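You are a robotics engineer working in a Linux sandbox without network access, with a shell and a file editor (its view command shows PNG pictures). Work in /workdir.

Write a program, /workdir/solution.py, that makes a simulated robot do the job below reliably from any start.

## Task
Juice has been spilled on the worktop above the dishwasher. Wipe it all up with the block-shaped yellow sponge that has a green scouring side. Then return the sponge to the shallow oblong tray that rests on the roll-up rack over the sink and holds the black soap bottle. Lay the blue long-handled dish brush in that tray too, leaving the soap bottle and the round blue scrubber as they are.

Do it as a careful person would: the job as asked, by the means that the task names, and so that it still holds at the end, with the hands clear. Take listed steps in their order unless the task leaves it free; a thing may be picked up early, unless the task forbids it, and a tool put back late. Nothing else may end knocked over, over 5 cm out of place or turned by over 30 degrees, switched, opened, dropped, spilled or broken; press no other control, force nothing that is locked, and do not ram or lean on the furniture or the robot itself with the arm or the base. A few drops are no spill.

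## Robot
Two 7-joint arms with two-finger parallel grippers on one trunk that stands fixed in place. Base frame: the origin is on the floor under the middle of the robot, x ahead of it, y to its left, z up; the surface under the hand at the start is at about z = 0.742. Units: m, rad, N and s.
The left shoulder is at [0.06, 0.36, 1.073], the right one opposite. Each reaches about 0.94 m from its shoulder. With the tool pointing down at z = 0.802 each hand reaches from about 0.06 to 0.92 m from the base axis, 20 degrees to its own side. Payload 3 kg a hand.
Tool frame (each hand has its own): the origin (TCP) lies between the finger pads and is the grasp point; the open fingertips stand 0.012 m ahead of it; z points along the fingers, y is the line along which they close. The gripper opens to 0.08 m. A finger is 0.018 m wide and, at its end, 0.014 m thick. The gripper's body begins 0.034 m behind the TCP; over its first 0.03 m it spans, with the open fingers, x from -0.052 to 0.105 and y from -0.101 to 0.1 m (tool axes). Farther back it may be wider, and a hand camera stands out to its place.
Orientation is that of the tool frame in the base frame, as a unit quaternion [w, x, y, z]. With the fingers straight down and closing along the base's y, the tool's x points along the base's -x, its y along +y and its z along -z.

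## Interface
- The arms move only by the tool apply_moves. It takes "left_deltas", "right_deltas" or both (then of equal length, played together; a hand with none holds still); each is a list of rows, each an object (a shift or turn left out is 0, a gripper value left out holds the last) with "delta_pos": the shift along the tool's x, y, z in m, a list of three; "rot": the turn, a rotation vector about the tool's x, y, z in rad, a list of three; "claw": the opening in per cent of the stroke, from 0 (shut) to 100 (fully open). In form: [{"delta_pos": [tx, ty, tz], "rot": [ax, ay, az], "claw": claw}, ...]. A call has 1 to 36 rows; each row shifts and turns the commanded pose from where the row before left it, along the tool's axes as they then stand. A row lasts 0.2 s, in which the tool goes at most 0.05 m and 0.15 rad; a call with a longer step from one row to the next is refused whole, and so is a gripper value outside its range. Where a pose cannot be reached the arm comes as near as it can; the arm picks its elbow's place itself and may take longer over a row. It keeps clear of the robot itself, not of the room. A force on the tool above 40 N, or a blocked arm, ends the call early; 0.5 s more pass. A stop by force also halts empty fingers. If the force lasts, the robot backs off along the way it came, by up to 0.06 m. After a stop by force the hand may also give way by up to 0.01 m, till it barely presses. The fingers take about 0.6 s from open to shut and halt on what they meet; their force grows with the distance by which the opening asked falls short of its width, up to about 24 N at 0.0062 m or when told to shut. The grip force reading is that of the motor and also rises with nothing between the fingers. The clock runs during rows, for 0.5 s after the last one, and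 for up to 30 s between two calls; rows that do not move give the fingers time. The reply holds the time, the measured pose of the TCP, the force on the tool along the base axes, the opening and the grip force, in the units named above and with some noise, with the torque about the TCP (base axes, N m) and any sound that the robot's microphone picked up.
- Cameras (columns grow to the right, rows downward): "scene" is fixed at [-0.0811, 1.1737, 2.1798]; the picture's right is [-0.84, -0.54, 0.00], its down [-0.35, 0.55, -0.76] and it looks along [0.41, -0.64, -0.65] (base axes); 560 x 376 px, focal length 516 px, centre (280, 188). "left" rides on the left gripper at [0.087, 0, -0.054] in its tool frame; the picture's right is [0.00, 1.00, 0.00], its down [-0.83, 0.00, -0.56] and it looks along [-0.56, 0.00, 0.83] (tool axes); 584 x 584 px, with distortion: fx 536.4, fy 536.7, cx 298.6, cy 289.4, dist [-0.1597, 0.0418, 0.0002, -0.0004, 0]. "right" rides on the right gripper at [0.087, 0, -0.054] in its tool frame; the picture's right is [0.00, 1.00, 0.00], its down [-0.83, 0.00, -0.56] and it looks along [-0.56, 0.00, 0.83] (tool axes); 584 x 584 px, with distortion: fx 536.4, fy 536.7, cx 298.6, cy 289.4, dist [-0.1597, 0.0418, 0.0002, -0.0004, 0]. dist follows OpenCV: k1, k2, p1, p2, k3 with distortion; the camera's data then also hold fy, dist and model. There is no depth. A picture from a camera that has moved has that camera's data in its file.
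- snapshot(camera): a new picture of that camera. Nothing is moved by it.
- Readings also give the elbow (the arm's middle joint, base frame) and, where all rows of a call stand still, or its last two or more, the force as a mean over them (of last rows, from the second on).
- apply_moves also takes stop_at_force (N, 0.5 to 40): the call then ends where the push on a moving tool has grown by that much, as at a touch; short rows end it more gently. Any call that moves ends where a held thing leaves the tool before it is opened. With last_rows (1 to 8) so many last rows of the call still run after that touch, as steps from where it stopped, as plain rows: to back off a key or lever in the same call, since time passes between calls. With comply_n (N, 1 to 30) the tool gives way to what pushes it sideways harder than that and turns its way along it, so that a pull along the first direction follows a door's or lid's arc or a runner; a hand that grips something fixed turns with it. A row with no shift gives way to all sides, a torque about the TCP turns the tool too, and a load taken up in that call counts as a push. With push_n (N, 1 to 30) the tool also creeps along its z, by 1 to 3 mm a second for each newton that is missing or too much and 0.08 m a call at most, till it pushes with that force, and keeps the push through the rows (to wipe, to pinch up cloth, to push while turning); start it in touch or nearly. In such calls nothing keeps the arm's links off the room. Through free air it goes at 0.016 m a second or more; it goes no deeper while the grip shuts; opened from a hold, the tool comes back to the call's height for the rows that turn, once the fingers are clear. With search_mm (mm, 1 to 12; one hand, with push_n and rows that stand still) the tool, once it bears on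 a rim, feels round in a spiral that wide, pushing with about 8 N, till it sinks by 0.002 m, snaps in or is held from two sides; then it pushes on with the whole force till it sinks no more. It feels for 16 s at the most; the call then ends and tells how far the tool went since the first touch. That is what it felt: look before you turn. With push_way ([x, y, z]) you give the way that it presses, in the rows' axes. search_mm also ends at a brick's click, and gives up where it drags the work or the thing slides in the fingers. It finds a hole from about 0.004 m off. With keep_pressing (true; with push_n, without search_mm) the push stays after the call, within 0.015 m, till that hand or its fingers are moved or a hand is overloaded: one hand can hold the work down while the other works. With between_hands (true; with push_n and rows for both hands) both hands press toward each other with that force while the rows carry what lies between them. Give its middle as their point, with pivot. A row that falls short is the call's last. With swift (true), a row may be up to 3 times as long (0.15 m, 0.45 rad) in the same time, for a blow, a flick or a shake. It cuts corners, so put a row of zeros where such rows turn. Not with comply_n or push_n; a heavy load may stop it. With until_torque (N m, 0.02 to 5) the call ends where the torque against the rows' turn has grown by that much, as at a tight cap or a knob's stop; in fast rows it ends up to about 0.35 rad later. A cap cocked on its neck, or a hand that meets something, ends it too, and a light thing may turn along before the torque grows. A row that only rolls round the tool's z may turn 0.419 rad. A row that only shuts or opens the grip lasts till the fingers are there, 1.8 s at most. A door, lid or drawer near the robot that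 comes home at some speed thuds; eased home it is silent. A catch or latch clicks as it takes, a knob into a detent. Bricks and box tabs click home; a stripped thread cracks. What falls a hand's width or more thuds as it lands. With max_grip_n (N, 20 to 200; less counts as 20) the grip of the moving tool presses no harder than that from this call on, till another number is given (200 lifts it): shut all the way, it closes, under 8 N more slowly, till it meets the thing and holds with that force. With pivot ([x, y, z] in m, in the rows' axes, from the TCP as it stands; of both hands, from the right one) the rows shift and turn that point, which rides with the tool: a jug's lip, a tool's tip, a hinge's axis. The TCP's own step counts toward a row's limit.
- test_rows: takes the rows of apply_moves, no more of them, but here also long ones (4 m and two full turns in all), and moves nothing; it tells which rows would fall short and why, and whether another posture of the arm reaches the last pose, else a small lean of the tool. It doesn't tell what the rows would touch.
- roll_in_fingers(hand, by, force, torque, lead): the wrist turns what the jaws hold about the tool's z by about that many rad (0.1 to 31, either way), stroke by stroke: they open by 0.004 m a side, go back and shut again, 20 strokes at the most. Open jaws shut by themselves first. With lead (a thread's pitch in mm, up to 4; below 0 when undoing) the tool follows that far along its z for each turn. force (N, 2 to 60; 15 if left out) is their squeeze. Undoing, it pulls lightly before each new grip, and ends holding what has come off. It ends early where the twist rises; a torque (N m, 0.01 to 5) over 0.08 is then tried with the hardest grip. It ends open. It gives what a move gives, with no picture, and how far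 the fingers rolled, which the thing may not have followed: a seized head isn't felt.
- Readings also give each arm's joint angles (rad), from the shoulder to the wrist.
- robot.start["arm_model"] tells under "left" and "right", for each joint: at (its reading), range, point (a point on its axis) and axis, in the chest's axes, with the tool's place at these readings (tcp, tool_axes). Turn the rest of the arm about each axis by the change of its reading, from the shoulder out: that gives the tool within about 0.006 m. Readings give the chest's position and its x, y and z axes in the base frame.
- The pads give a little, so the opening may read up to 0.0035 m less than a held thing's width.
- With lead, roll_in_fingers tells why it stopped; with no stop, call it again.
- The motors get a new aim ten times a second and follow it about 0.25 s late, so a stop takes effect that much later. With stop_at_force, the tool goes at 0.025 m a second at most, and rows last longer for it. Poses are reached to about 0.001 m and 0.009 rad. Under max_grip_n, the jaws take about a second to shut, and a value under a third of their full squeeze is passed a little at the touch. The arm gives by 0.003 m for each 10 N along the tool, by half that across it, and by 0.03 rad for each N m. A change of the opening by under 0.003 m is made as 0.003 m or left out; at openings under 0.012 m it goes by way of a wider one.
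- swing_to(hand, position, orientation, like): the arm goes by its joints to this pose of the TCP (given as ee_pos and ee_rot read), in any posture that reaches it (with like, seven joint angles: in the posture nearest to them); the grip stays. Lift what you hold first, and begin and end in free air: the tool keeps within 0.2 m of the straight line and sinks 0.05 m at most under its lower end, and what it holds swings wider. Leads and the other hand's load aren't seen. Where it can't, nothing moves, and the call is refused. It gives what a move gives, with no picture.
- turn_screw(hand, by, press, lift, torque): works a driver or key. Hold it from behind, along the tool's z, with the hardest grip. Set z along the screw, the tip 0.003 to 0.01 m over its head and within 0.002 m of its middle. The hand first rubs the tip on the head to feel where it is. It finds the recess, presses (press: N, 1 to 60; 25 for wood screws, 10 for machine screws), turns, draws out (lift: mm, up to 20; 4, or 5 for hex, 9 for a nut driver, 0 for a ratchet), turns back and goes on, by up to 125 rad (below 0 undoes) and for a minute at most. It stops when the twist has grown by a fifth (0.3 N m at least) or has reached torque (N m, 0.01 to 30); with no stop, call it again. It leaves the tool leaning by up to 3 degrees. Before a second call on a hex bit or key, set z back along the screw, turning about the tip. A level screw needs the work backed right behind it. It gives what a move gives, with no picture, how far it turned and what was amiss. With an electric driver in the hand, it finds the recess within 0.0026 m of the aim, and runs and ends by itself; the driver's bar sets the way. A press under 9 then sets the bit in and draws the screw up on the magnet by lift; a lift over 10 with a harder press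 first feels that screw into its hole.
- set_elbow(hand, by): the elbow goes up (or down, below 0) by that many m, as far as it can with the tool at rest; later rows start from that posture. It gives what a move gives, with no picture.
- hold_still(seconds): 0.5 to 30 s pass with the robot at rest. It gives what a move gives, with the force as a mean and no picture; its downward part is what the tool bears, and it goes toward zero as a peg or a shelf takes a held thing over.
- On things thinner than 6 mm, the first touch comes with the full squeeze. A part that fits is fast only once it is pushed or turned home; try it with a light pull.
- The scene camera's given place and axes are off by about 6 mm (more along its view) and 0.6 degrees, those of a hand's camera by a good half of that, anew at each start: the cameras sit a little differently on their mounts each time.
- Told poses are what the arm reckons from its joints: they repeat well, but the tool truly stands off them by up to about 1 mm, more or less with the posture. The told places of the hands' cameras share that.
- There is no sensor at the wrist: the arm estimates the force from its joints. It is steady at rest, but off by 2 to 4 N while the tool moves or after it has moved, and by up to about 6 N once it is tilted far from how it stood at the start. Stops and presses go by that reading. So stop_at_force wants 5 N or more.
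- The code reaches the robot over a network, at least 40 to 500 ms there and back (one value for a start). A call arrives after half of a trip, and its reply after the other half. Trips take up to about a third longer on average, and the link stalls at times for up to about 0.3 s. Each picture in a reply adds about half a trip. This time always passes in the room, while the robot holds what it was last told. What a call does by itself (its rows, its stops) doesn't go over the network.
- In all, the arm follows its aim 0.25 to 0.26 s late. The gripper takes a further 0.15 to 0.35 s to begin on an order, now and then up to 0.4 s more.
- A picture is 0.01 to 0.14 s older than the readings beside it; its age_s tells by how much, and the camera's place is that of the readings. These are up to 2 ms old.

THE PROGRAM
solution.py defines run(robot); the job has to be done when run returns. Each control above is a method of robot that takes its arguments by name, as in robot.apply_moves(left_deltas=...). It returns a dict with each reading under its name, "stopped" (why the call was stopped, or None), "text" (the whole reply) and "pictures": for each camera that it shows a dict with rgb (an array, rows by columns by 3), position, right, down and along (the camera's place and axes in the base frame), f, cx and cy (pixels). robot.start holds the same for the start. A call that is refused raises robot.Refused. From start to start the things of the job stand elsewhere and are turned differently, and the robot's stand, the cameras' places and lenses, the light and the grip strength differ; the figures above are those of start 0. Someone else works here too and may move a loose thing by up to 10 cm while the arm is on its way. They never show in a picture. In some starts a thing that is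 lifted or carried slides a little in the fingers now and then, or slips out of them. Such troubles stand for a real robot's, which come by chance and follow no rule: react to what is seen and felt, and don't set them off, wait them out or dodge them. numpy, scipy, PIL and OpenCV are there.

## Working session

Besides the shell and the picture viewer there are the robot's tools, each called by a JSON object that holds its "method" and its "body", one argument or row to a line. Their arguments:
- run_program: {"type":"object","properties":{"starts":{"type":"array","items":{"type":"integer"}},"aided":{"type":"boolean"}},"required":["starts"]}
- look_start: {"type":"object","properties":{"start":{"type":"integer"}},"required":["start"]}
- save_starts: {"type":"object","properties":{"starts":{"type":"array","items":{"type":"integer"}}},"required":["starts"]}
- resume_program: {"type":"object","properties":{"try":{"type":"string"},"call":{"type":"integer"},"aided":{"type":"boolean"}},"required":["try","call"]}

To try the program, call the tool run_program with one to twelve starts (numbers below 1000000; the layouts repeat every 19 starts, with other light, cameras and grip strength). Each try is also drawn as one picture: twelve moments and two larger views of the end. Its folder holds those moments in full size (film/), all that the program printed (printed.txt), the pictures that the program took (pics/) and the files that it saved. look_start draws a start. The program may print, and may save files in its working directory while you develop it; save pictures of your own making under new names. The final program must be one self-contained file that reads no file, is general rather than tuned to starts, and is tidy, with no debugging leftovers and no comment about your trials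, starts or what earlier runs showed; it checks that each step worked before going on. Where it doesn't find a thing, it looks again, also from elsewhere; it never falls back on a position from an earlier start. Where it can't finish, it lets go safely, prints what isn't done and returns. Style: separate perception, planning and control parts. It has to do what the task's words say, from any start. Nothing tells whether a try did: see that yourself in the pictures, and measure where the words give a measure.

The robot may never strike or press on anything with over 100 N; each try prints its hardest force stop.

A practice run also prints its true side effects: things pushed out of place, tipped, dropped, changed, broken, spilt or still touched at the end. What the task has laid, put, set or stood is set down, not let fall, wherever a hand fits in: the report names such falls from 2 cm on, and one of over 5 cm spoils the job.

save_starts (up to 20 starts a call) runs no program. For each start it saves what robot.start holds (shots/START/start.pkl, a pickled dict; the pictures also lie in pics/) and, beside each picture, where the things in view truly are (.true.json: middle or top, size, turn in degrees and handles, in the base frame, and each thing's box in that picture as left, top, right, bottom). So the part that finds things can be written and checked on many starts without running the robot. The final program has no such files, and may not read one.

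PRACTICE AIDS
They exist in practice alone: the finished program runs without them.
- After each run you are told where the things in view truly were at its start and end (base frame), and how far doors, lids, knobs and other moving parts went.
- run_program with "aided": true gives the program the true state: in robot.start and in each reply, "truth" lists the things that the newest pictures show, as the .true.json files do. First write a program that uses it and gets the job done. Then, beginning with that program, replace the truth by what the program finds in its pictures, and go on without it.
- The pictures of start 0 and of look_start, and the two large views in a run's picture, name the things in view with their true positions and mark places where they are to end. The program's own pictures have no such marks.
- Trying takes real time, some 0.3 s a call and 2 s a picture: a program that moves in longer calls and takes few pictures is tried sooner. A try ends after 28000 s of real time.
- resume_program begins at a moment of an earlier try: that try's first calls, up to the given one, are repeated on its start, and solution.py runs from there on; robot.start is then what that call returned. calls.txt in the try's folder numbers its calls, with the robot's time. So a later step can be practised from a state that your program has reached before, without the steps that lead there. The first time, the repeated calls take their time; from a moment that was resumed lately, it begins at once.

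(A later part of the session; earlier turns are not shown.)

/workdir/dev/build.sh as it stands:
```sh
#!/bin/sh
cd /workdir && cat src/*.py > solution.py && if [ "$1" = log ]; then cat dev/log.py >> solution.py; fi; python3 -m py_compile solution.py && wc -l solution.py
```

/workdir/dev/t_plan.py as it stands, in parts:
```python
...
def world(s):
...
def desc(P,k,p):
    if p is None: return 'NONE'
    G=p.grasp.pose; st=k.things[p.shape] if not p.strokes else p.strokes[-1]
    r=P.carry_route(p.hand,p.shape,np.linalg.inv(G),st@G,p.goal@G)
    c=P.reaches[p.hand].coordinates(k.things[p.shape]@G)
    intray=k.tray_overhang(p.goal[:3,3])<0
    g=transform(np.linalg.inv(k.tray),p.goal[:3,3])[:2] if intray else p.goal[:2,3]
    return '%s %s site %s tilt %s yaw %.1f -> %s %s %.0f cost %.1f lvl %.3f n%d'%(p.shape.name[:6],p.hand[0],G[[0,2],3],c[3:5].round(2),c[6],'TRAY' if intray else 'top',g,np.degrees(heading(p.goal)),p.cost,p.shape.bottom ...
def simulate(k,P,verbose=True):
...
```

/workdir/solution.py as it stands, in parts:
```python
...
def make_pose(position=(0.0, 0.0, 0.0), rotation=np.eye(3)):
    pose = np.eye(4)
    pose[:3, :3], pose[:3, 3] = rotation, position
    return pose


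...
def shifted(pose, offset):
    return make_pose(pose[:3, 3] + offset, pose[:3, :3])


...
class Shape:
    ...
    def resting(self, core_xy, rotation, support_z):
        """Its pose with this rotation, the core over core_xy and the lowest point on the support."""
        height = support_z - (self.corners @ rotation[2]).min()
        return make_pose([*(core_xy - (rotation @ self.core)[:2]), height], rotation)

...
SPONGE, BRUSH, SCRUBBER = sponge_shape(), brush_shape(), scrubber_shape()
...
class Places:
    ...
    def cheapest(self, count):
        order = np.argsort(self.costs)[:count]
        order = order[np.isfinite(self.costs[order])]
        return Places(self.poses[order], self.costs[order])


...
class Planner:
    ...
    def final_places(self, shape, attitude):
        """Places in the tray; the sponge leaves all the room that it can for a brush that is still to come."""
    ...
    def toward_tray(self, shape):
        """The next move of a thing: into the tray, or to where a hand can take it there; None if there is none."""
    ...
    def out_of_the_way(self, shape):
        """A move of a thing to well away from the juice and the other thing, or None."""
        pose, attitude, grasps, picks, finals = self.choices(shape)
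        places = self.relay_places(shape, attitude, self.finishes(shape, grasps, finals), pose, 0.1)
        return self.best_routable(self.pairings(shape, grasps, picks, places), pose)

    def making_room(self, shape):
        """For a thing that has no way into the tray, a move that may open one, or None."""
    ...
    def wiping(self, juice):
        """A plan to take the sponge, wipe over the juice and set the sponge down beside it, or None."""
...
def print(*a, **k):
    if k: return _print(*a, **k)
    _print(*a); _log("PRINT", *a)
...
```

View /workdir/runs/020_start1000/film.png

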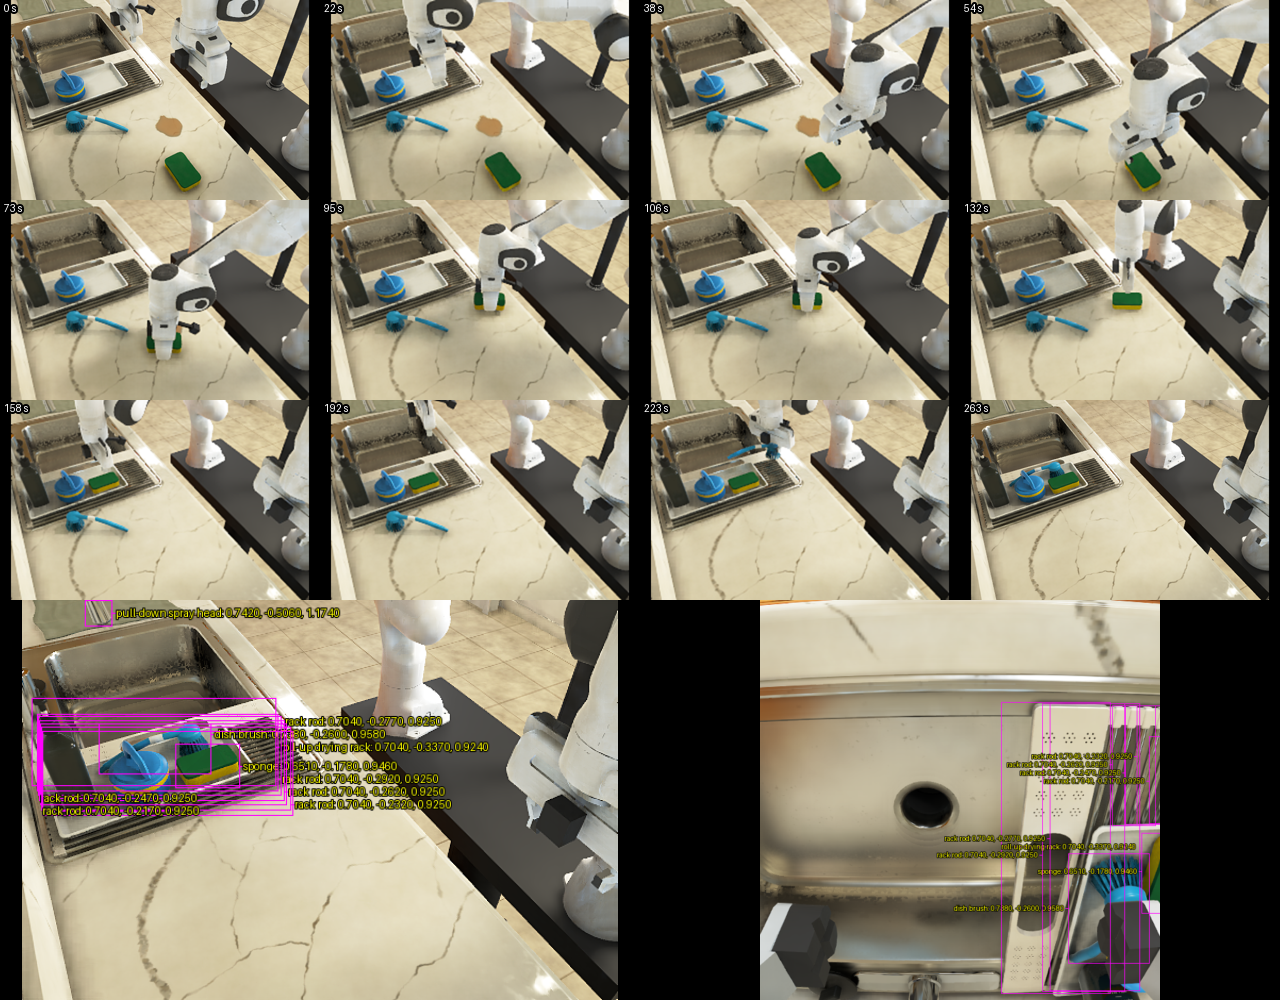

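```bash
cd /workdir && dev/build.sh && awk 'length>120{print FILENAME": "FNR": "length}' src/*.py; python3 -m pyflakes solution.py 2>&1 | head; python3 - <<'E'
import ast,re
s=open('solution.py').read(); t=ast.parse(s)
names=set()
for n in ast.walk(t):
    if isinstance(n,(ast.FunctionDef,ast.ClassDef)): names.add(n.name)
for n in t.body:
    if isinstance(n,ast.Assign):
        for x in ast.walk(n.targets[0]):
            if isinstance(x,ast.Name): names.add(x.id)
for n in ast.walk(t):
    if isinstance(n,ast.Attribute) and isinstance(n.ctx,ast.Store): names.add(n.attr)
print([n for n in names if len(re.findall(r'\b'+n+r'\b',s))<2])
E
cat > /tmp/edge.py <<'E'
exec(open('dev/t_plan.py').read().split("if __name__")[0])
k,P,off=world(0)
for name,pose in (('far',BRUSH.resting(np.array([1.5,0.2]),np.eye(3),0.915)),('sink',BRUSH.resting(np.array([0.7,-0.45]),np.eye(3),0.75))):
    k.things[BRUSH]=pose; k.things[SPONGE]=P.final_places(SPONGE,np.eye(3)).cheapest(1).poses[0]
    t0=time.time(); print(name,P.toward_tray(BRUSH),desc(P,k,P.making_room(BRUSH)),P.out_of_the_way(BRUSH),time.time()-t0)
for a in (1,2):
    k,P,off=world(3); k.things[SPONGE]=SPONGE.resting(k.things[SPONGE][:2,3],SPONGE.attitudes[a],0.915)
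    t0=time.time(); print('sponge on side',desc(P,k,P.wiping(k.juice)),'|',desc(P,k,P.toward_tray(SPONGE)),time.time()-t0)
k,P,off=world(3); k.scrubber=k.tray@make_pose((-0.1,0,0)); print('blocked tray',desc(P,k,P.toward_tray(SPONGE)),'|',desc(P,k,P.toward_tray(BRUSH)),'|',desc(P,k,P.wiping(k.juice)))
k,P,off=world(3); k.things[SPONGE]=shifted(k.things[SPONGE],[1,0,0]); print('sponge far',P.wiping(k.juice),P.toward_tray(SPONGE))
k,P,off=world(3); print('one drop',desc(P,k,P.wiping(k.juice[:1])))
k,P,off=world(3); k.bottle=None; k.towel_stand=None; print(simulate(k,P)[0])
for d in ((-0.08,0,0),(0,-0.08,0),(0,0.04,0)):
    k,P,off=world(2); k.tray=shifted(k.tray,d); k.scrubber=shifted(k.scrubber,d); k.bottle=k.bottle+d; print('tray moved',d,simulate(k,P)[0])
E
python3 /tmp/edge.py 2>&1 | cut -c1-330
```

```text
1744 solution.py
python3.13: No module named pyflakes
[]
far None NONE None 2.7652761936187744
sink None NONE None 3.078134536743164
sponge on side sponge l site [0. 0.] tilt [0. 0.] yaw -0.0 -> top [ 0.592 -0.012] 0 cost 0.7 lvl 0.030 n4 risk 0.0 w0.028 | sponge l site [0. 0.] tilt [ 0.  -0.3] yaw -0.0 -> TRAY [-0.103  0.048] 2 cost 1.1 lvl 0.047 n4 risk 0.0 w0.028 2.5061309337615967
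sponge on side sponge l site [0. 0.] tilt [0. 0.] yaw -0.0 -> top [ 0.592 -0.012] 0 cost 0.7 lvl 0.030 n4 risk 0.0 w0.028 | sponge l site [0. 0.] tilt [ 0.  -0.3] yaw -0.0 -> TRAY [-0.103  0.048] 2 cost 1.1 lvl 0.047 n4 risk 0.0 w0.028 2.3625710010528564
blocked tray NONE | dish b l site [0.007 0.046] tilt [-0.   -0.02] yaw -1.3 -> top [0.685 0.08 ] -150 cost 4.8 lvl 0.030 n4 risk 0.0 w0.048 | sponge l site [0.    0.007] tilt [ 0.   -0.15] yaw -1.5 -> top [0.472 0.258] 180 cost 21.3 lvl 0.030 n4 risk 0.0 w0.066
sponge far None None
one drop sponge l site [0.    0.007] tilt [ 0.   -0.15] yaw -1.5 -> top [0.592 0.018] -150 cost 4.4 lvl 0.030 n4 risk 0.0 w0.066
True
tray moved (-0.08, 0, 0) True
tray moved (0, -0.08, 0) True
tray moved (0, 0.04, 0) True
```

```bash
cd /workdir && rm -rf src_v5 && cp -r src src_v5 && dev/build.sh && tail -5 solution.py && md5sum solution.py
```

```text
1744 solution.py
    undone = job.undone()
    if undone:
        print("not done: " + "; ".join(undone))
    else:
        print("done: the juice is wiped up, the sponge and the brush lie in the tray")
03b8f888578d3eec129ad68a92f70414  solution.py
```

{"method": "run_program", "body": {
  "starts": [230,231,232,233,234,235,236,237,238,239]
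}}

```text
start 230: the program ran to its end; ended at 227 s after 140 calls; force stops 0; side effects: none; picture: runs/021_start230/film.png
truly, at the start (base frame, m): sponge middle [0.53, 0.4, 0.929]; dish brush middle [0.637, 0.463, 0.94], turned -87.0 degrees; scrubber grip middle [0.728, -0.088, 1.0], turned -78.0 degrees; soap pump middle [0.842, -0.116, 1.147], slid to -0.0 (shut 0.0, open 0.011); rack rod middle [0.653, -0.042, 0.925], turned to -0.0 degrees (shut 0.0, open 42.0); rack rod middle [0.653, -0.057, 0.925], turned to 0.0 degrees (shut 0.0, open 42.0); rack rod middle [0.653, -0.027, 0.925], turned to -0.0 degrees (shut 0.0, open 42.0); rack rod middle [0.653, -0.072, 0.925], turned to 0.0 degrees (shut 0.0, open 42.0); rack rod middle [0.653, -0.011, 0.925], turned to 0.0 degrees (shut 0.0, open 42.0); rack rod middle [0.653, -0.087, 0.925], turned to 0.0 degrees (shut 0.0, open 42.0); rack rod middle [0.654, 0.004, 0.925], turned to -0.0 degrees (shut 0.0, open 42.0); rack rod middle [0.653, -0.102, 0.925], turned to -0.0 degrees (shut 0.0, open 42.0); rack rod middle [0.653, -0.117, 0.925], turned to -0.0 degrees (shut 0.0, open 42.0); rack rod middle [0.653, -0.132, 0.925], turned to 0.0 degrees (shut 0.0, open 42.0); pot scrubber middle [0.728, -0.088, 0.953]; rack rod middle [0.653, -0.147, 0.925], turned to -0.0 degrees (shut 0.0, open 42.0)
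truly, at the end (base frame, m): sponge middle [0.603, -0.077, 0.946]; dish brush middle [0.662, -0.159, 0.958], turned 174.0 degrees; pull-down spray head middle [0.691, -0.406, 1.174], slid to -0.0 (shut 0.0, open 0.058); tap spout middle [0.813, -0.406, 1.251], turned to 0.0 degrees (shut 0.0, open 35.0); roll-up drying rack middle [0.653, -0.238, 0.924], turned -90.0 degrees; rack rod middle [0.653, -0.193, 0.925], turned to -0.0 degrees (shut 0.0, open 42.0); rack rod middle [0.653, -0.178, 0.925], turned to -0.0 degrees (shut 0.0, open 42.0)
truly, parts that move: soap pump slides from 0 (shut) to 11 (open) mm: -0 at the start, -0 to -0 on the way, -0 at the end; rack rod turns from 0 (shut) to 42 (open) degrees: -0 at the start, -0 to -0 on the way, -0 at the end; rack rod turns from 0 (shut) to 42 (open) degrees: 0 at the start, 0 to 0 on the way, 0 at the end; rack rod turns from 0 (shut) to 42 (open) degrees: -0 at the start, -0 to -0 on the way, -0 at the end; rack rod turns from 0 (shut) to 42 (open) degrees: 0 at the start, 0 to 0 on the way, 0 at the end; rack rod turns from 0 (shut) to 42 (open) degrees: 0 at the start, 0 to 0 on the way, 0 at the end; rack rod turns from 0 (shut) to 42 (open) degrees: 0 at the start, 0 to 0 on the way, -0 at the end; rack rod turns from 0 (shut) to 42 (open) degrees: -0 at the start, -0 to -0 on the way, -0 at the end
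done: the juice is wiped up, the sponge and the brush lie in the tray

start 231: the program ran to its end; ended at 257 s after 167 calls; force stops 0; side effects: none; picture: runs/021_start231/film.png
truly, at the start (base frame, m): sponge middle [0.58, 0.3, 0.929]; sponge tray top [0.757, -0.203, 0.932], turned -90.0 degrees; dish brush middle [0.721, 0.192, 0.94], turned 108.0 degrees; scrubber grip middle [0.778, -0.188, 1.0], turned -78.0 degrees; rack rod middle [0.703, -0.127, 0.925], turned to -0.0 degrees (shut 0.0, open 42.0); rack rod middle [0.703, -0.142, 0.925], turned to -0.0 degrees (shut 0.0, open 42.0); rack rod middle [0.703, -0.111, 0.925], turned to 0.0 degrees (shut 0.0, open 42.0); rack rod middle [0.703, -0.157, 0.925], turned to 0.0 degrees (shut 0.0, open 42.0); rack rod middle [0.703, -0.096, 0.925], turned to -0.0 degrees (shut 0.0, open 42.0); rack rod middle [0.703, -0.172, 0.925], turned to 0.0 degrees (shut 0.0, open 42.0); rack rod middle [0.703, -0.187, 0.925], turned to 0.0 degrees (shut 0.0, open 42.0); rack rod middle [0.703, -0.202, 0.925], turned to -0.0 degrees (shut 0.0, open 42.0); rack rod middle [0.703, -0.217, 0.925], turned to -0.0 degrees (shut 0.0, open 42.0); rack rod middle [0.703, -0.232, 0.925], turned to 0.0 degrees (shut 0.0, open 42.0); soap pump middle [0.892, -0.216, 1.147], slid to -0.0 (shut 0.0, open 0.011); rack rod middle [0.703, -0.247, 0.925], turned to -0.0 degrees (shut 0.0, open 42.0)
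truly, at the end (base frame, m): sponge middle [0.653, -0.174, 0.946]; dish brush middle [0.711, -0.253, 0.958], turned 175.0 degrees; pull-down spray head middle [0.741, -0.506, 1.174], slid to -0.0 (shut 0.0, open 0.058); roll-up drying rack middle [0.703, -0.338, 0.924], turned -90.0 degrees; rack rod middle [0.703, -0.293, 0.925], turned to -0.0 degrees (shut 0.0, open 42.0); rack rod middle [0.703, -0.278, 0.925], turned to -0.0 degrees (shut 0.0, open 42.0); rack rod middle [0.703, -0.262, 0.925], turned to 0.0 degrees (shut 0.0, open 42.0); rack rod middle [0.703, -0.247, 0.925], turned to -0.0 degrees (shut 0.0, open 42.0); rack rod middle [0.703, -0.232, 0.925], turned to -0.0 degrees (shut 0.0, open 42.0); rack rod middle [0.703, -0.217, 0.925], turned to -0.0 degrees (shut 0.0, open 42.0)
truly, parts that move: rack rod turns from 0 (shut) to 42 (open) degrees: -0 at the start, -0 to -0 on the way, -0 at the end; rack rod turns from 0 (shut) to 42 (open) degrees: -0 at the start, -0 to -0 on the way, -0 at the end; rack rod turns from 0 (shut) to 42 (open) degrees: 0 at the start, 0 to 0 on the way, 0 at the end; rack rod turns from 0 (shut) to 42 (open) degrees: 0 at the start, 0 to 0 on the way, 0 at the end; rack rod turns from 0 (shut) to 42 (open) degrees: -0 at the start, -0 to -0 on the way, -0 at the end; rack rod turns from 0 (shut) to 42 (open) degrees: 0 at the start, 0 to 0 on the way, 0 at the end; rack rod turns from 0 (shut) to 42 (open) degrees: 0 at the start, 0 to 0 on the way, -0 at the end; rack rod turns from 0 (shut) to 42 (open) degrees: -0 at the start, -0 to -0 on the way, -0 at the end
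done: the juice is wiped up, the sponge and the brush lie in the tray

start 232: the program ran to its end; ended at 236 s after 142 calls; force stops 0; side effects: none; picture: runs/021_start232/film.png
truly, at the start (base frame, m): sponge middle [0.53, 0.4, 0.929]; dish brush middle [0.681, 0.113, 0.94], turned 130.0 degrees; soap pump middle [0.842, -0.116, 1.147], slid to -0.0 (shut 0.0, open 0.011); pull-down spray head middle [0.691, -0.406, 1.174], slid to -0.0 (shut 0.0, open 0.058); scrubber grip middle [0.728, -0.088, 1.0], turned -78.0 degrees; rack rod middle [0.653, -0.132, 0.925], turned to 0.0 degrees (shut 0.0, open 42.0); rack rod middle [0.653, -0.147, 0.925], turned to -0.0 degrees (shut 0.0, open 42.0); rack rod middle [0.653, -0.117, 0.925], turned to -0.0 degrees (shut 0.0, open 42.0); rack rod middle [0.653, -0.162, 0.925], turned to 0.0 degrees (shut 0.0, open 42.0); rack rod middle [0.653, -0.102, 0.925], turned to -0.0 degrees (shut 0.0, open 42.0); rack rod middle [0.653, -0.178, 0.925], turned to -0.0 degrees (shut 0.0, open 42.0); pot scrubber middle [0.728, -0.088, 0.953]; rack rod middle [0.653, -0.087, 0.925], turned to 0.0 degrees (shut 0.0, open 42.0); rack rod middle [0.653, -0.193, 0.925], turned to -0.0 degrees (shut 0.0, open 42.0); rack rod middle [0.653, -0.072, 0.925], turned to 0.0 degrees (shut 0.0, open 42.0); sponge tray middle [0.707, -0.103, 0.938], turned -88.0 degrees
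truly, at the end (base frame, m): sponge middle [0.604, -0.077, 0.946]; dish brush middle [0.661, -0.157, 0.958], turned 175.0 degrees; pull-down spray head middle [0.691, -0.406, 1.174], slid to -0.0 (shut 0.0, open 0.058); tap spout middle [0.813, -0.406, 1.251], turned to 0.0 degrees (shut 0.0, open 35.0); roll-up drying rack middle [0.653, -0.238, 0.924], turned -90.0 degrees; rack rod middle [0.653, -0.193, 0.925], turned to -0.0 degrees (shut 0.0, open 42.0); rack rod middle [0.653, -0.178, 0.925], turned to -0.0 degrees (shut 0.0, open 42.0)
truly, parts that move: soap pump slides from 0 (shut) to 11 (open) mm: -0 at the start, -0 to -0 on the way, -0 at the end; pull-down spray head slides from 0 (shut) to 58 (open) mm: -0 at the start, -0 to -0 on the way, -0 at the end; rack rod turns from 0 (shut) to 42 (open) degrees: 0 at the start, 0 to 0 on the way, -0 at the end; rack rod turns from 0 (shut) to 42 (open) degrees: -0 at the start, -0 to -0 on the way, -0 at the end; rack rod turns from 0 (shut) to 42 (open) degrees: -0 at the start, -0 to -0 on the way, 0 at the end; rack rod turns from 0 (shut) to 42 (open) degrees: 0 at the start, 0 to 0 on the way, 0 at the end; rack rod turns from 0 (shut) to 42 (open) degrees: -0 at the start, -0 to -0 on the way, -0 at the end; rack rod turns from 0 (shut) to 42 (open) degrees: -0 at the start, -0 to -0 on the way, -0 at the end
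done: the juice is wiped up, the sponge and the brush lie in the tray

start 233: the program ran to its end; ended at 211 s after 146 calls; force stops 0; side effects: none; picture: runs/021_start233/film.png
truly, at the start (base frame, m): sponge middle [0.53, 0.35, 0.929]; sponge tray top [0.707, -0.153, 0.932], turned -90.0 degrees; dish brush middle [0.713, 0.136, 0.94], turned 121.0 degrees; scrubber grip middle [0.728, -0.138, 1.0], turned -78.0 degrees; rack rod middle [0.653, -0.092, 0.925], turned to -0.0 degrees (shut 0.0, open 42.0); rack rod middle [0.653, -0.107, 0.925], turned to 0.0 degrees (shut 0.0, open 42.0); rack rod middle [0.653, -0.077, 0.925], turned to -0.0 degrees (shut 0.0, open 42.0); rack rod middle [0.653, -0.122, 0.925], turned to 0.0 degrees (shut 0.0, open 42.0); rack rod middle [0.653, -0.061, 0.925], turned to 0.0 degrees (shut 0.0, open 42.0); rack rod middle [0.653, -0.137, 0.925], turned to 0.0 degrees (shut 0.0, open 42.0); rack rod middle [0.653, -0.046, 0.925], turned to -0.0 degrees (shut 0.0, open 42.0); rack rod middle [0.653, -0.152, 0.925], turned to -0.0 degrees (shut 0.0, open 42.0); rack rod middle [0.653, -0.167, 0.925], turned to -0.0 degrees (shut 0.0, open 42.0); rack rod middle [0.653, -0.182, 0.925], turned to 0.0 degrees (shut 0.0, open 42.0); rack rod middle [0.653, -0.197, 0.925], turned to -0.0 degrees (shut 0.0, open 42.0); pot scrubber middle [0.728, -0.138, 0.953]
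truly, at the end (base frame, m): sponge middle [0.603, -0.126, 0.946]; dish brush middle [0.66, -0.206, 0.958], turned 175.0 degrees; pull-down spray head middle [0.691, -0.456, 1.174], slid to -0.0 (shut 0.0, open 0.058); roll-up drying rack middle [0.653, -0.288, 0.924], turned -90.0 degrees; tap spout middle [0.813, -0.456, 1.251], turned to 0.0 degrees (shut 0.0, open 35.0); rack rod middle [0.653, -0.243, 0.925], turned to -0.0 degrees (shut 0.0, open 42.0); rack rod middle [0.653, -0.228, 0.925], turned to -0.0 degrees (shut 0.0, open 42.0); rack rod middle [0.653, -0.212, 0.925], turned to 0.0 degrees (shut 0.0, open 42.0); rack rod middle [0.653, -0.197, 0.925], turned to -0.0 degrees (shut 0.0, open 42.0); rack rod middle [0.653, -0.182, 0.925], turned to -0.0 degrees (shut 0.0, open 42.0); rack rod middle [0.653, -0.167, 0.925], turned to 0.0 degrees (shut 0.0, open 42.0)
truly, parts that move: rack rod turns from 0 (shut) to 42 (open) degrees: -0 at the start, -0 to -0 on the way, -0 at the end; rack rod turns from 0 (shut) to 42 (open) degrees: 0 at the start, 0 to 0 on the way, 0 at the end; rack rod turns from 0 (shut) to 42 (open) degrees: -0 at the start, -0 to -0 on the way, -0 at the end; rack rod turns from 0 (shut) to 42 (open) degrees: 0 at the start, 0 to 0 on the way, 0 at the end; rack rod turns from 0 (shut) to 42 (open) degrees: 0 at the start, 0 to 0 on the way, 0 at the end; rack rod turns from 0 (shut) to 42 (open) degrees: 0 at the start, 0 to 0 on the way, -0 at the end; rack rod turns from 0 (shut) to 42 (open) degrees: -0 at the start, -0 to -0 on the way, -0 at the end; rack rod turns from 0 (shut) to 42 (open) degrees: -0 at the start, -0 to -0 on the way, -0 at the end
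done: the juice is wiped up, the sponge and the brush lie in the tray

start 234: the program ran to its end; ended at 287 s after 170 calls; force stops 0; side effects: none; picture: runs/021_start234/film.png
truly, at the start (base frame, m): sponge middle [0.73, 0.35, 0.929]; sponge tray top [0.907, -0.153, 0.932], turned -90.0 degrees; dish brush middle [0.99, 0.18, 0.94], turned 173.0 degrees; rack rod middle [0.853, -0.197, 0.925], turned to -0.0 degrees (shut 0.0, open 42.0); rack rod middle [0.853, -0.212, 0.925], turned to 0.0 degrees (shut 0.0, open 42.0); rack rod middle [0.853, -0.182, 0.925], turned to 0.0 degrees (shut 0.0, open 42.0); rack rod middle [0.853, -0.228, 0.925], turned to -0.0 degrees (shut 0.0, open 42.0); rack rod middle [0.853, -0.167, 0.925], turned to -0.0 degrees (shut 0.0, open 42.0); rack rod middle [0.853, -0.243, 0.925], turned to -0.0 degrees (shut 0.0, open 42.0); rack rod middle [0.853, -0.152, 0.925], turned to -0.0 degrees (shut 0.0, open 42.0); rack rod middle [0.853, -0.137, 0.925], turned to 0.0 degrees (shut 0.0, open 42.0); rack rod middle [0.853, -0.122, 0.925], turned to 0.0 degrees (shut 0.0, open 42.0); rack rod middle [0.853, -0.107, 0.925], turned to 0.0 degrees (shut 0.0, open 42.0); roll-up drying rack middle [0.853, -0.288, 0.924], turned -90.0 degrees; rack rod middle [0.853, -0.092, 0.925], turned to -0.0 degrees (shut 0.0, open 42.0); rack rod middle [0.853, -0.077, 0.925], turned to -0.0 degrees (shut 0.0, open 42.0)
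truly, at the end (base frame, m): sponge middle [0.8, -0.125, 0.946]; dish brush middle [0.857, -0.205, 0.958], turned 175.0 degrees
truly, parts that move: rack rod turns from 0 (shut) to 42 (open) degrees: -0 at the start, -0 to -0 on the way, -0 at the end; rack rod turns from 0 (shut) to 42 (open) degrees: 0 at the start, 0 to 0 on the way, 0 at the end; rack rod turns from 0 (shut) to 42 (open) degrees: 0 at the start, 0 to 0 on the way, -0 at the end; rack rod turns from 0 (shut) to 42 (open) degrees: -0 at the start, -0 to -0 on the way, -0 at the end; rack rod turns from 0 (shut) to 42 (open) degrees: -0 at the start, -0 to -0 on the way, 0 at the end; rack rod turns from 0 (shut) to 42 (open) degrees: -0 at the start, -0 to -0 on the way, -0 at the end; rack rod turns from 0 (shut) to 42 (open) degrees: -0 at the start, -0 to -0 on the way, -0 at the end; rack rod turns from 0 (shut) to 42 (open) degrees: 0 at the start, 0 to 0 on the way, -0 at the end
trying again: the sponge met nothing to rest on
done: the juice is wiped up, the sponge and the brush lie in the tray

start 235: the program ran to its end; ended at 372 s after 235 calls; force stops 0; side effects: none; picture: runs/021_start235/film.png
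truly, at the start (base frame, m): sponge middle [0.58, 0.3, 0.929]; sponge tray top [0.757, -0.203, 0.932], turned -90.0 degrees; dish brush middle [0.755, 0.291, 0.94], turned -12.0 degrees; rack rod middle [0.703, -0.262, 0.925], turned to 0.0 degrees (shut 0.0, open 42.0); rack rod middle [0.703, -0.247, 0.925], turned to -0.0 degrees (shut 0.0, open 42.0); rack rod middle [0.703, -0.278, 0.925], turned to -0.0 degrees (shut 0.0, open 42.0); rack rod middle [0.703, -0.232, 0.925], turned to 0.0 degrees (shut 0.0, open 42.0); rack rod middle [0.703, -0.293, 0.925], turned to -0.0 degrees (shut 0.0, open 42.0); rack rod middle [0.703, -0.217, 0.925], turned to -0.0 degrees (shut 0.0, open 42.0); rack rod middle [0.703, -0.202, 0.925], turned to -0.0 degrees (shut 0.0, open 42.0); rack rod middle [0.703, -0.187, 0.925], turned to 0.0 degrees (shut 0.0, open 42.0); roll-up drying rack middle [0.703, -0.338, 0.924], turned -90.0 degrees; rack rod middle [0.703, -0.172, 0.925], turned to 0.0 degrees (shut 0.0, open 42.0); scrubber grip middle [0.778, -0.188, 1.0], turned -78.0 degrees; rack rod middle [0.703, -0.157, 0.925], turned to 0.0 degrees (shut 0.0, open 42.0); rack rod middle [0.703, -0.142, 0.925], turned to -0.0 degrees (shut 0.0, open 42.0)
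truly, at the end (base frame, m): sponge middle [0.654, -0.178, 0.946]; dish brush middle [0.708, -0.258, 0.958], turned 175.0 degrees; pull-down spray head middle [0.741, -0.506, 1.174], slid to -0.0 (shut 0.0, open 0.058); roll-up drying rack middle [0.703, -0.338, 0.924], turned -90.0 degrees; rack rod middle [0.703, -0.293, 0.925], turned to -0.0 degrees (shut 0.0, open 42.0); rack rod middle [0.703, -0.278, 0.925], turned to -0.0 degrees (shut 0.0, open 42.0); rack rod middle [0.703, -0.262, 0.925], turned to 0.0 degrees (shut 0.0, open 42.0); rack rod middle [0.703, -0.247, 0.925], turned to -0.0 degrees (shut 0.0, open 42.0); rack rod middle [0.703, -0.232, 0.925], turned to -0.0 degrees (shut 0.0, open 42.0); rack rod middle [0.703, -0.217, 0.925], turned to 0.0 degrees (shut 0.0, open 42.0)
truly, parts that move: rack rod turns from 0 (shut) to 42 (open) degrees: 0 at the start, 0 to 0 on the way, 0 at the end; rack rod turns from 0 (shut) to 42 (open) degrees: -0 at the start, -0 to -0 on the way, -0 at the end; rack rod turns from 0 (shut) to 42 (open) degrees: -0 at the start, -0 to -0 on the way, -0 at the end; rack rod turns from 0 (shut) to 42 (open) degrees: 0 at the start, 0 to 0 on the way, -0 at the end; rack rod turns from 0 (shut) to 42 (open) degrees: -0 at the start, -0 to -0 on the way, -0 at the end; rack rod turns from 0 (shut) to 42 (open) degrees: -0 at the start, -0 to -0 on the way, 0 at the end; rack rod turns from 0 (shut) to 42 (open) degrees: -0 at the start, -0 to -0 on the way, -0 at the end; rack rod turns from 0 (shut) to 42 (open) degrees: 0 at the start, 0 to 0 on the way, -0 at the end
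trying again: the left arm was stopped in row 21 (left hand): the held thing left the tool; the commanded pose is now the measured one
trying again: the left arm was stopped in row 14 (left hand): the held thing left the tool; the commanded pose is now the measured one
trying again: the right arm was stopped in row 5 (right hand): the held thing left the tool; the commanded pose is now the measured one
trying again: the right arm was stopped in row 5 (right hand): the held thing left the tool; the commanded pose is now the measured one
done: the juice is wiped up, the sponge and the brush lie in the tray

start 236: the program ran to its end; ended at 243 s after 164 calls; force stops 0; side effects: none; picture: runs/021_start236/film.png
truly, at the start (base frame, m): sponge middle [0.58, 0.35, 0.929]; dish brush middle [0.759, 0.382, 0.94], turned -150.0 degrees; scrubber grip middle [0.778, -0.138, 1.0], turned -78.0 degrees; soap pump middle [0.892, -0.166, 1.147], slid to -0.0 (shut 0.0, open 0.011); rack rod middle [0.703, -0.107, 0.925], turned to 0.0 degrees (shut 0.0, open 42.0); rack rod middle [0.703, -0.122, 0.925], turned to 0.0 degrees (shut 0.0, open 42.0); rack rod middle [0.703, -0.092, 0.925], turned to -0.0 degrees (shut 0.0, open 42.0); rack rod middle [0.703, -0.137, 0.925], turned to 0.0 degrees (shut 0.0, open 42.0); rack rod middle [0.703, -0.077, 0.925], turned to -0.0 degrees (shut 0.0, open 42.0); rack rod middle [0.703, -0.152, 0.925], turned to -0.0 degrees (shut 0.0, open 42.0); rack rod middle [0.703, -0.061, 0.925], turned to 0.0 degrees (shut 0.0, open 42.0); rack rod middle [0.703, -0.167, 0.925], turned to -0.0 degrees (shut 0.0, open 42.0); rack rod middle [0.703, -0.046, 0.925], turned to -0.0 degrees (shut 0.0, open 42.0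); rack rod middle [0.703, -0.182, 0.925], turned to 0.0 degrees (shut 0.0, open 42.0); pot scrubber middle [0.778, -0.138, 0.953]; rack rod middle [0.703, -0.197, 0.925], turned to -0.0 degrees (shut 0.0, open 42.0)
truly, at the end (base frame, m): sponge middle [0.653, -0.128, 0.946]; dish brush middle [0.709, -0.207, 0.958], turned 175.0 degrees; pull-down spray head middle [0.741, -0.456, 1.174], slid to -0.0 (shut 0.0, open 0.058); roll-up drying rack middle [0.703, -0.288, 0.924], turned -90.0 degrees; rack rod middle [0.703, -0.243, 0.925], turned to -0.0 degrees (shut 0.0, open 42.0); rack rod middle [0.703, -0.228, 0.925], turned to -0.0 degrees (shut 0.0, open 42.0); tap spout middle [0.863, -0.456, 1.251], turned to 0.0 degrees (shut 0.0, open 35.0)
truly, parts that move: soap pump slides from 0 (shut) to 11 (open) mm: -0 at the start, -0 to -0 on the way, -0 at the end; rack rod turns from 0 (shut) to 42 (open) degrees: 0 at the start, 0 to 0 on the way, 0 at the end; rack rod turns from 0 (shut) to 42 (open) degrees: 0 at the start, 0 to 0 on the way, 0 at the end; rack rod turns from 0 (shut) to 42 (open) degrees: -0 at the start, -0 to -0 on the way, -0 at the end; rack rod turns from 0 (shut) to 42 (open) degrees: 0 at the start, 0 to 0 on the way, -0 at the end; rack rod turns from 0 (shut) to 42 (open) degrees: -0 at the start, -0 to -0 on the way, -0 at the end; rack rod turns from 0 (shut) to 42 (open) degrees: -0 at the start, -0 to -0 on the way, -0 at the end; rack rod turns from 0 (shut) to 42 (open) degrees: 0 at the start, 0 to 0 on the way, 0 at the end
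trying again: the left arm was stopped in row 17 (left hand): the held thing left the tool; the commanded pose is now the measured one
done: the juice is wiped up, the sponge and the brush lie in the tray

start 237: the program ran to its end; ended at 344 s after 215 calls; force stops 0; side effects: none; picture: runs/021_start237/film.png
truly, at the start (base frame, m): sponge middle [0.58, 0.3, 0.929]; sponge tray top [0.757, -0.203, 0.932], turned -90.0 degrees; dish brush middle [0.803, 0.223, 0.94], turned -157.0 degrees; pull-down spray head middle [0.742, -0.506, 1.174], slid to -0.0 (shut 0.0, open 0.058); rack rod middle [0.703, -0.277, 0.925], turned to -0.0 degrees (shut 0.0, open 42.0); rack rod middle [0.703, -0.262, 0.925], turned to 0.0 degrees (shut 0.0, open 42.0); rack rod middle [0.703, -0.293, 0.925], turned to -0.0 degrees (shut 0.0, open 42.0); scrubber grip middle [0.778, -0.188, 1.0], turned -78.0 degrees; rack rod middle [0.703, -0.247, 0.925], turned to -0.0 degrees (shut 0.0, open 42.0); rack rod middle [0.703, -0.232, 0.925], turned to 0.0 degrees (shut 0.0, open 42.0); rack rod middle [0.703, -0.217, 0.925], turned to -0.0 degrees (shut 0.0, open 42.0); roll-up drying rack middle [0.703, -0.338, 0.924], turned -90.0 degrees; rack rod middle [0.703, -0.202, 0.925], turned to -0.0 degrees (shut 0.0, open 42.0); soap pump middle [0.892, -0.216, 1.147], slid to -0.0 (shut 0.0, open 0.011); rack rod middle [0.703, -0.187, 0.925], turned to 0.0 degrees (shut 0.0, open 42.0); rack rod middle [0.703, -0.172, 0.925], turned to 0.0 degrees (shut 0.0, open 42.0)
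truly, at the end (base frame, m): sponge middle [0.652, -0.176, 0.946]; sponge tray top [0.757, -0.203, 0.932], turned -90.0 degrees; dish brush middle [0.713, -0.257, 0.958], turned 175.0 degrees; pull-down spray head middle [0.742, -0.506, 1.174], slid to -0.0 (shut 0.0, open 0.058); roll-up drying rack middle [0.703, -0.337, 0.924], turned -90.0 degrees; rack rod middle [0.704, -0.292, 0.925], turned to -0.0 degrees (shut 0.0, open 42.0); rack rod middle [0.704, -0.277, 0.925], turned to -0.0 degrees (shut 0.0, open 42.0); rack rod middle [0.704, -0.262, 0.925], turned to 0.0 degrees (shut 0.0, open 42.0); rack rod middle [0.704, -0.247, 0.925], turned to -0.0 degrees (shut 0.0, open 42.0); rack rod middle [0.704, -0.232, 0.925], turned to -0.0 degrees (shut 0.0, open 42.0); rack rod middle [0.704, -0.217, 0.925], turned to 0.0 degrees (shut 0.0, open 42.0)
truly, parts that move: pull-down spray head slides from 0 (shut) to 58 (open) mm: -0 at the start, -0 to -0 on the way, -0 at the end; rack rod turns from 0 (shut) to 42 (open) degrees: -0 at the start, -0 to -0 on the way, -0 at the end; rack rod turns from 0 (shut) to 42 (open) degrees: 0 at the start, 0 to 0 on the way, 0 at the end; rack rod turns from 0 (shut) to 42 (open) degrees: -0 at the start, -0 to -0 on the way, -0 at the end; rack rod turns from 0 (shut) to 42 (open) degrees: -0 at the start, -0 to -0 on the way, -0 at the end; rack rod turns from 0 (shut) to 42 (open) degrees: 0 at the start, 0 to 0 on the way, 0 at the end; rack rod turns from 0 (shut) to 42 (open) degrees: -0 at the start, -0 to -0 on the way, -0 at the end; rack rod turns from 0 (shut) to 42 (open) degrees: -0 at the start, -0 to -0 on the way, 0 at the end
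trying again: the sponge met nothing to rest on
trying again: the sponge met nothing to rest on
trying again: the dish brush met nothing to rest on
trying again: the dish brush met nothing to rest on
done: the juice is wiped up, the sponge and the brush lie in the tray

start 238: the program ran to its end; ended at 200 s after 142 calls; force stops 0; side effects: none; picture: runs/021_start238/film.png
truly, at the start (base frame, m): sponge middle [0.48, 0.35, 0.929]; sponge tray top [0.657, -0.153, 0.932], turned -90.0 degrees; dish brush middle [0.672, 0.134, 0.94], turned -123.0 degrees; soap pump middle [0.792, -0.166, 1.147], slid to -0.0 (shut 0.0, open 0.011); scrubber grip middle [0.678, -0.138, 1.0], turned -78.0 degrees; pot scrubber middle [0.678, -0.138, 0.953]; pull-down spray head middle [0.641, -0.456, 1.174], slid to -0.0 (shut 0.0, open 0.058); dish soap bottle middle [0.792, -0.16, 1.027], turned -90.0 degrees; rack rod middle [0.603, -0.137, 0.925], turned to 0.0 degrees (shut 0.0, open 42.0); rack rod middle [0.603, -0.152, 0.925], turned to -0.0 degrees (shut 0.0, open 42.0); rack rod middle [0.603, -0.122, 0.925], turned to 0.0 degrees (shut 0.0, open 42.0); rack rod middle [0.603, -0.167, 0.925], turned to -0.0 degrees (shut 0.0, open 42.0); rack rod middle [0.603, -0.107, 0.925], turned to 0.0 degrees (shut 0.0, open 42.0); sponge tray middle [0.657, -0.153, 0.938], turned -88.0 degrees; rack rod middle [0.603, -0.182, 0.925], turned to 0.0 degrees (shut 0.0, open 42.0); rack rod middle [0.603, -0.092, 0.925], turned to -0.0 degrees (shut 0.0, open 42.0)
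truly, at the end (base frame, m): sponge middle [0.552, -0.125, 0.946]; sponge tray top [0.657, -0.153, 0.932], turned -90.0 degrees; dish brush middle [0.607, -0.204, 0.958], turned 175.0 degrees; pull-down spray head middle [0.641, -0.456, 1.174], slid to -0.0 (shut 0.0, open 0.058); tap spout middle [0.763, -0.456, 1.251], turned to 0.0 degrees (shut 0.0, open 35.0); roll-up drying rack middle [0.603, -0.288, 0.924], turned -90.0 degrees; rack rod middle [0.603, -0.243, 0.925], turned to -0.0 degrees (shut 0.0, open 42.0); rack rod middle [0.603, -0.228, 0.925], turned to -0.0 degrees (shut 0.0, open 42.0); paper towel roll middle [0.766, 0.562, 1.062], turned -90.0 degrees; rack rod middle [0.603, -0.212, 0.925], turned to 0.0 degrees (shut 0.0, open 42.0); rack rod middle [0.603, -0.197, 0.925], turned to -0.0 degrees (shut 0.0, open 42.0); rack rod middle [0.603, -0.182, 0.925], turned to -0.0 degrees (shut 0.0, open 42.0); rack rod middle [0.603, -0.167, 0.925], turned to 0.0 degrees (shut 0.0, open 42.0); rack rod middle [0.603, -0.152, 0.925], turned to 0.0 degrees (shut 0.0, open 42.0); paper towel holder middle [0.766, 0.562, 1.078], turned -90.0 degrees; rack rod middle [0.603, -0.137, 0.925], turned to -0.0 degrees (shut 0.0, open 42.0)
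truly, parts that move: soap pump slides from 0 (shut) to 11 (open) mm: -0 at the start, -0 to -0 on the way, -0 at the end; pull-down spray head slides from 0 (shut) to 58 (open) mm: -0 at the start, -0 to -0 on the way, -0 at the end; rack rod turns from 0 (shut) to 42 (open) degrees: 0 at the start, 0 to 0 on the way, -0 at the end; rack rod turns from 0 (shut) to 42 (open) degrees: -0 at the start, -0 to -0 on the way, 0 at the end; rack rod turns from 0 (shut) to 42 (open) degrees: 0 at the start, 0 to 0 on the way, 0 at the end; rack rod turns from 0 (shut) to 42 (open) degrees: -0 at the start, -0 to -0 on the way, 0 at the end; rack rod turns from 0 (shut) to 42 (open) degrees: 0 at the start, 0 to 0 on the way, 0 at the end; rack rod turns from 0 (shut) to 42 (open) degrees: 0 at the start, 0 to 0 on the way, -0 at the end
done: the juice is wiped up, the sponge and the brush lie in the tray

start 239: the program ran to its end; ended at 316 s after 188 calls; force stops 0; side effects: none; picture: runs/021_start239/film.png
truly, at the start (base frame, m): sponge middle [0.73, 0.35, 0.929]; sponge tray top [0.907, -0.153, 0.932], turned -90.0 degrees; dish brush middle [0.873, 0.206, 0.94], turned -43.0 degrees; rack rod middle [0.853, -0.228, 0.925], turned to -0.0 degrees (shut 0.0, open 42.0); rack rod middle [0.853, -0.243, 0.925], turned to -0.0 degrees (shut 0.0, open 42.0); pull-down spray head middle [0.891, -0.456, 1.174], slid to -0.0 (shut 0.0, open 0.058); rack rod middle [0.853, -0.212, 0.925], turned to 0.0 degrees (shut 0.0, open 42.0); rack rod middle [0.853, -0.197, 0.925], turned to -0.0 degrees (shut 0.0, open 42.0); rack rod middle [0.853, -0.182, 0.925], turned to 0.0 degrees (shut 0.0, open 42.0); rack rod middle [0.853, -0.167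, 0.925], turned to -0.0 degrees (shut 0.0, open 42.0); roll-up drying rack middle [0.853, -0.288, 0.924], turned -90.0 degrees; rack rod middle [0.853, -0.152, 0.925], turned to -0.0 degrees (shut 0.0, open 42.0); rack rod middle [0.853, -0.137, 0.925], turned to 0.0 degrees (shut 0.0, open 42.0); rack rod middle [0.853, -0.122, 0.925], turned to 0.0 degrees (shut 0.0, open 42.0); dishwasher start button middle [0.496, 0.038, 0.866], slid to -0.0 (shut 0.0, open 0.002); rack rod middle [0.853, -0.107, 0.925], turned to 0.0 degrees (shut 0.0, open 42.0)
truly, at the end (base frame, m): sponge middle [0.805, -0.122, 0.946]; dish brush middle [0.857, -0.204, 0.958], turned 173.0 degrees
truly, parts that move: rack rod turns from 0 (shut) to 42 (open) degrees: -0 at the start, -0 to -0 on the way, -0 at the end; rack rod turns from 0 (shut) to 42 (open) degrees: -0 at the start, -0 to -0 on the way, -0 at the end; pull-down spray head slides from 0 (shut) to 58 (open) mm: -0 at the start, -0 to -0 on the way, -0 at the end; rack rod turns from 0 (shut) to 42 (open) degrees: 0 at the start, 0 to 0 on the way, 0 at the end; rack rod turns from 0 (shut) to 42 (open) degrees: -0 at the start, -0 to -0 on the way, -0 at the end; rack rod turns from 0 (shut) to 42 (open) degrees: 0 at the start, 0 to 0 on the way, -0 at the end; rack rod turns from 0 (shut) to 42 (open) degrees: -0 at the start, -0 to -0 on the way, 0 at the end; rack rod turns from 0 (shut) to 42 (open) degrees: -0 at the start, -0 to -0 on the way, -0 at the end
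trying again: the right arm was stopped in row 5 (right hand): the held thing left the tool; the commanded pose is now the measured one
done: the juice is wiped up, the sponge and the brush lie in the tray
```

```bash
cd /workdir && ls runs/021_start237 runs/021_start237/film; ls runs/021_start237/pics | head -4; ls runs/021_start237/pics | wc -l; sed -n 1,3p runs/021_start237/calls.txt | cut -c1-400; grep -n "stop_at_force" runs/021_start237/calls.txt | cut -c1-330 | head -30
```

```text
runs/021_start237:
calls.txt
film
film.png
pics
printed.txt
solution.py

runs/021_start237/film:
00_0s.png
01_21s.png
02_51s.png
03_74s.png
04_91s.png
05_108s.png
06_137s.png
07_162s.png
08_196s.png
09_236s.png
10_299s.png
11_344s.png
000_left.json
000_left.png
000_right.json
000_right.png
164
1 2.9 s apply_moves
2 4.8 s apply_moves
3 4.9 s snapshot
```

View /workdir/runs/021_start237/film.png

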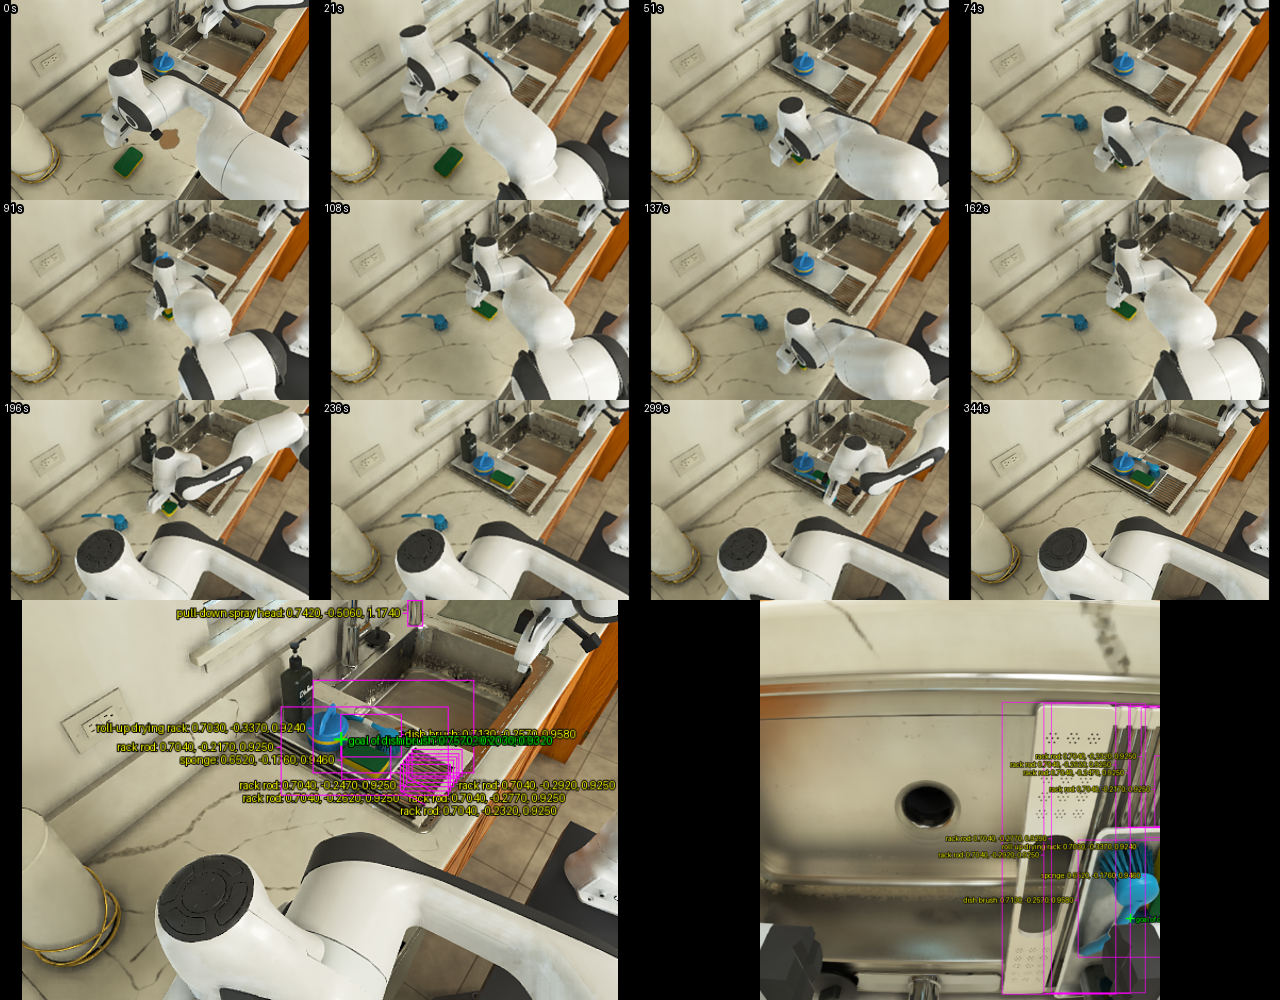

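```bash
cd /workdir && dev/build.sh log
```

```text
1808 solution.py
```

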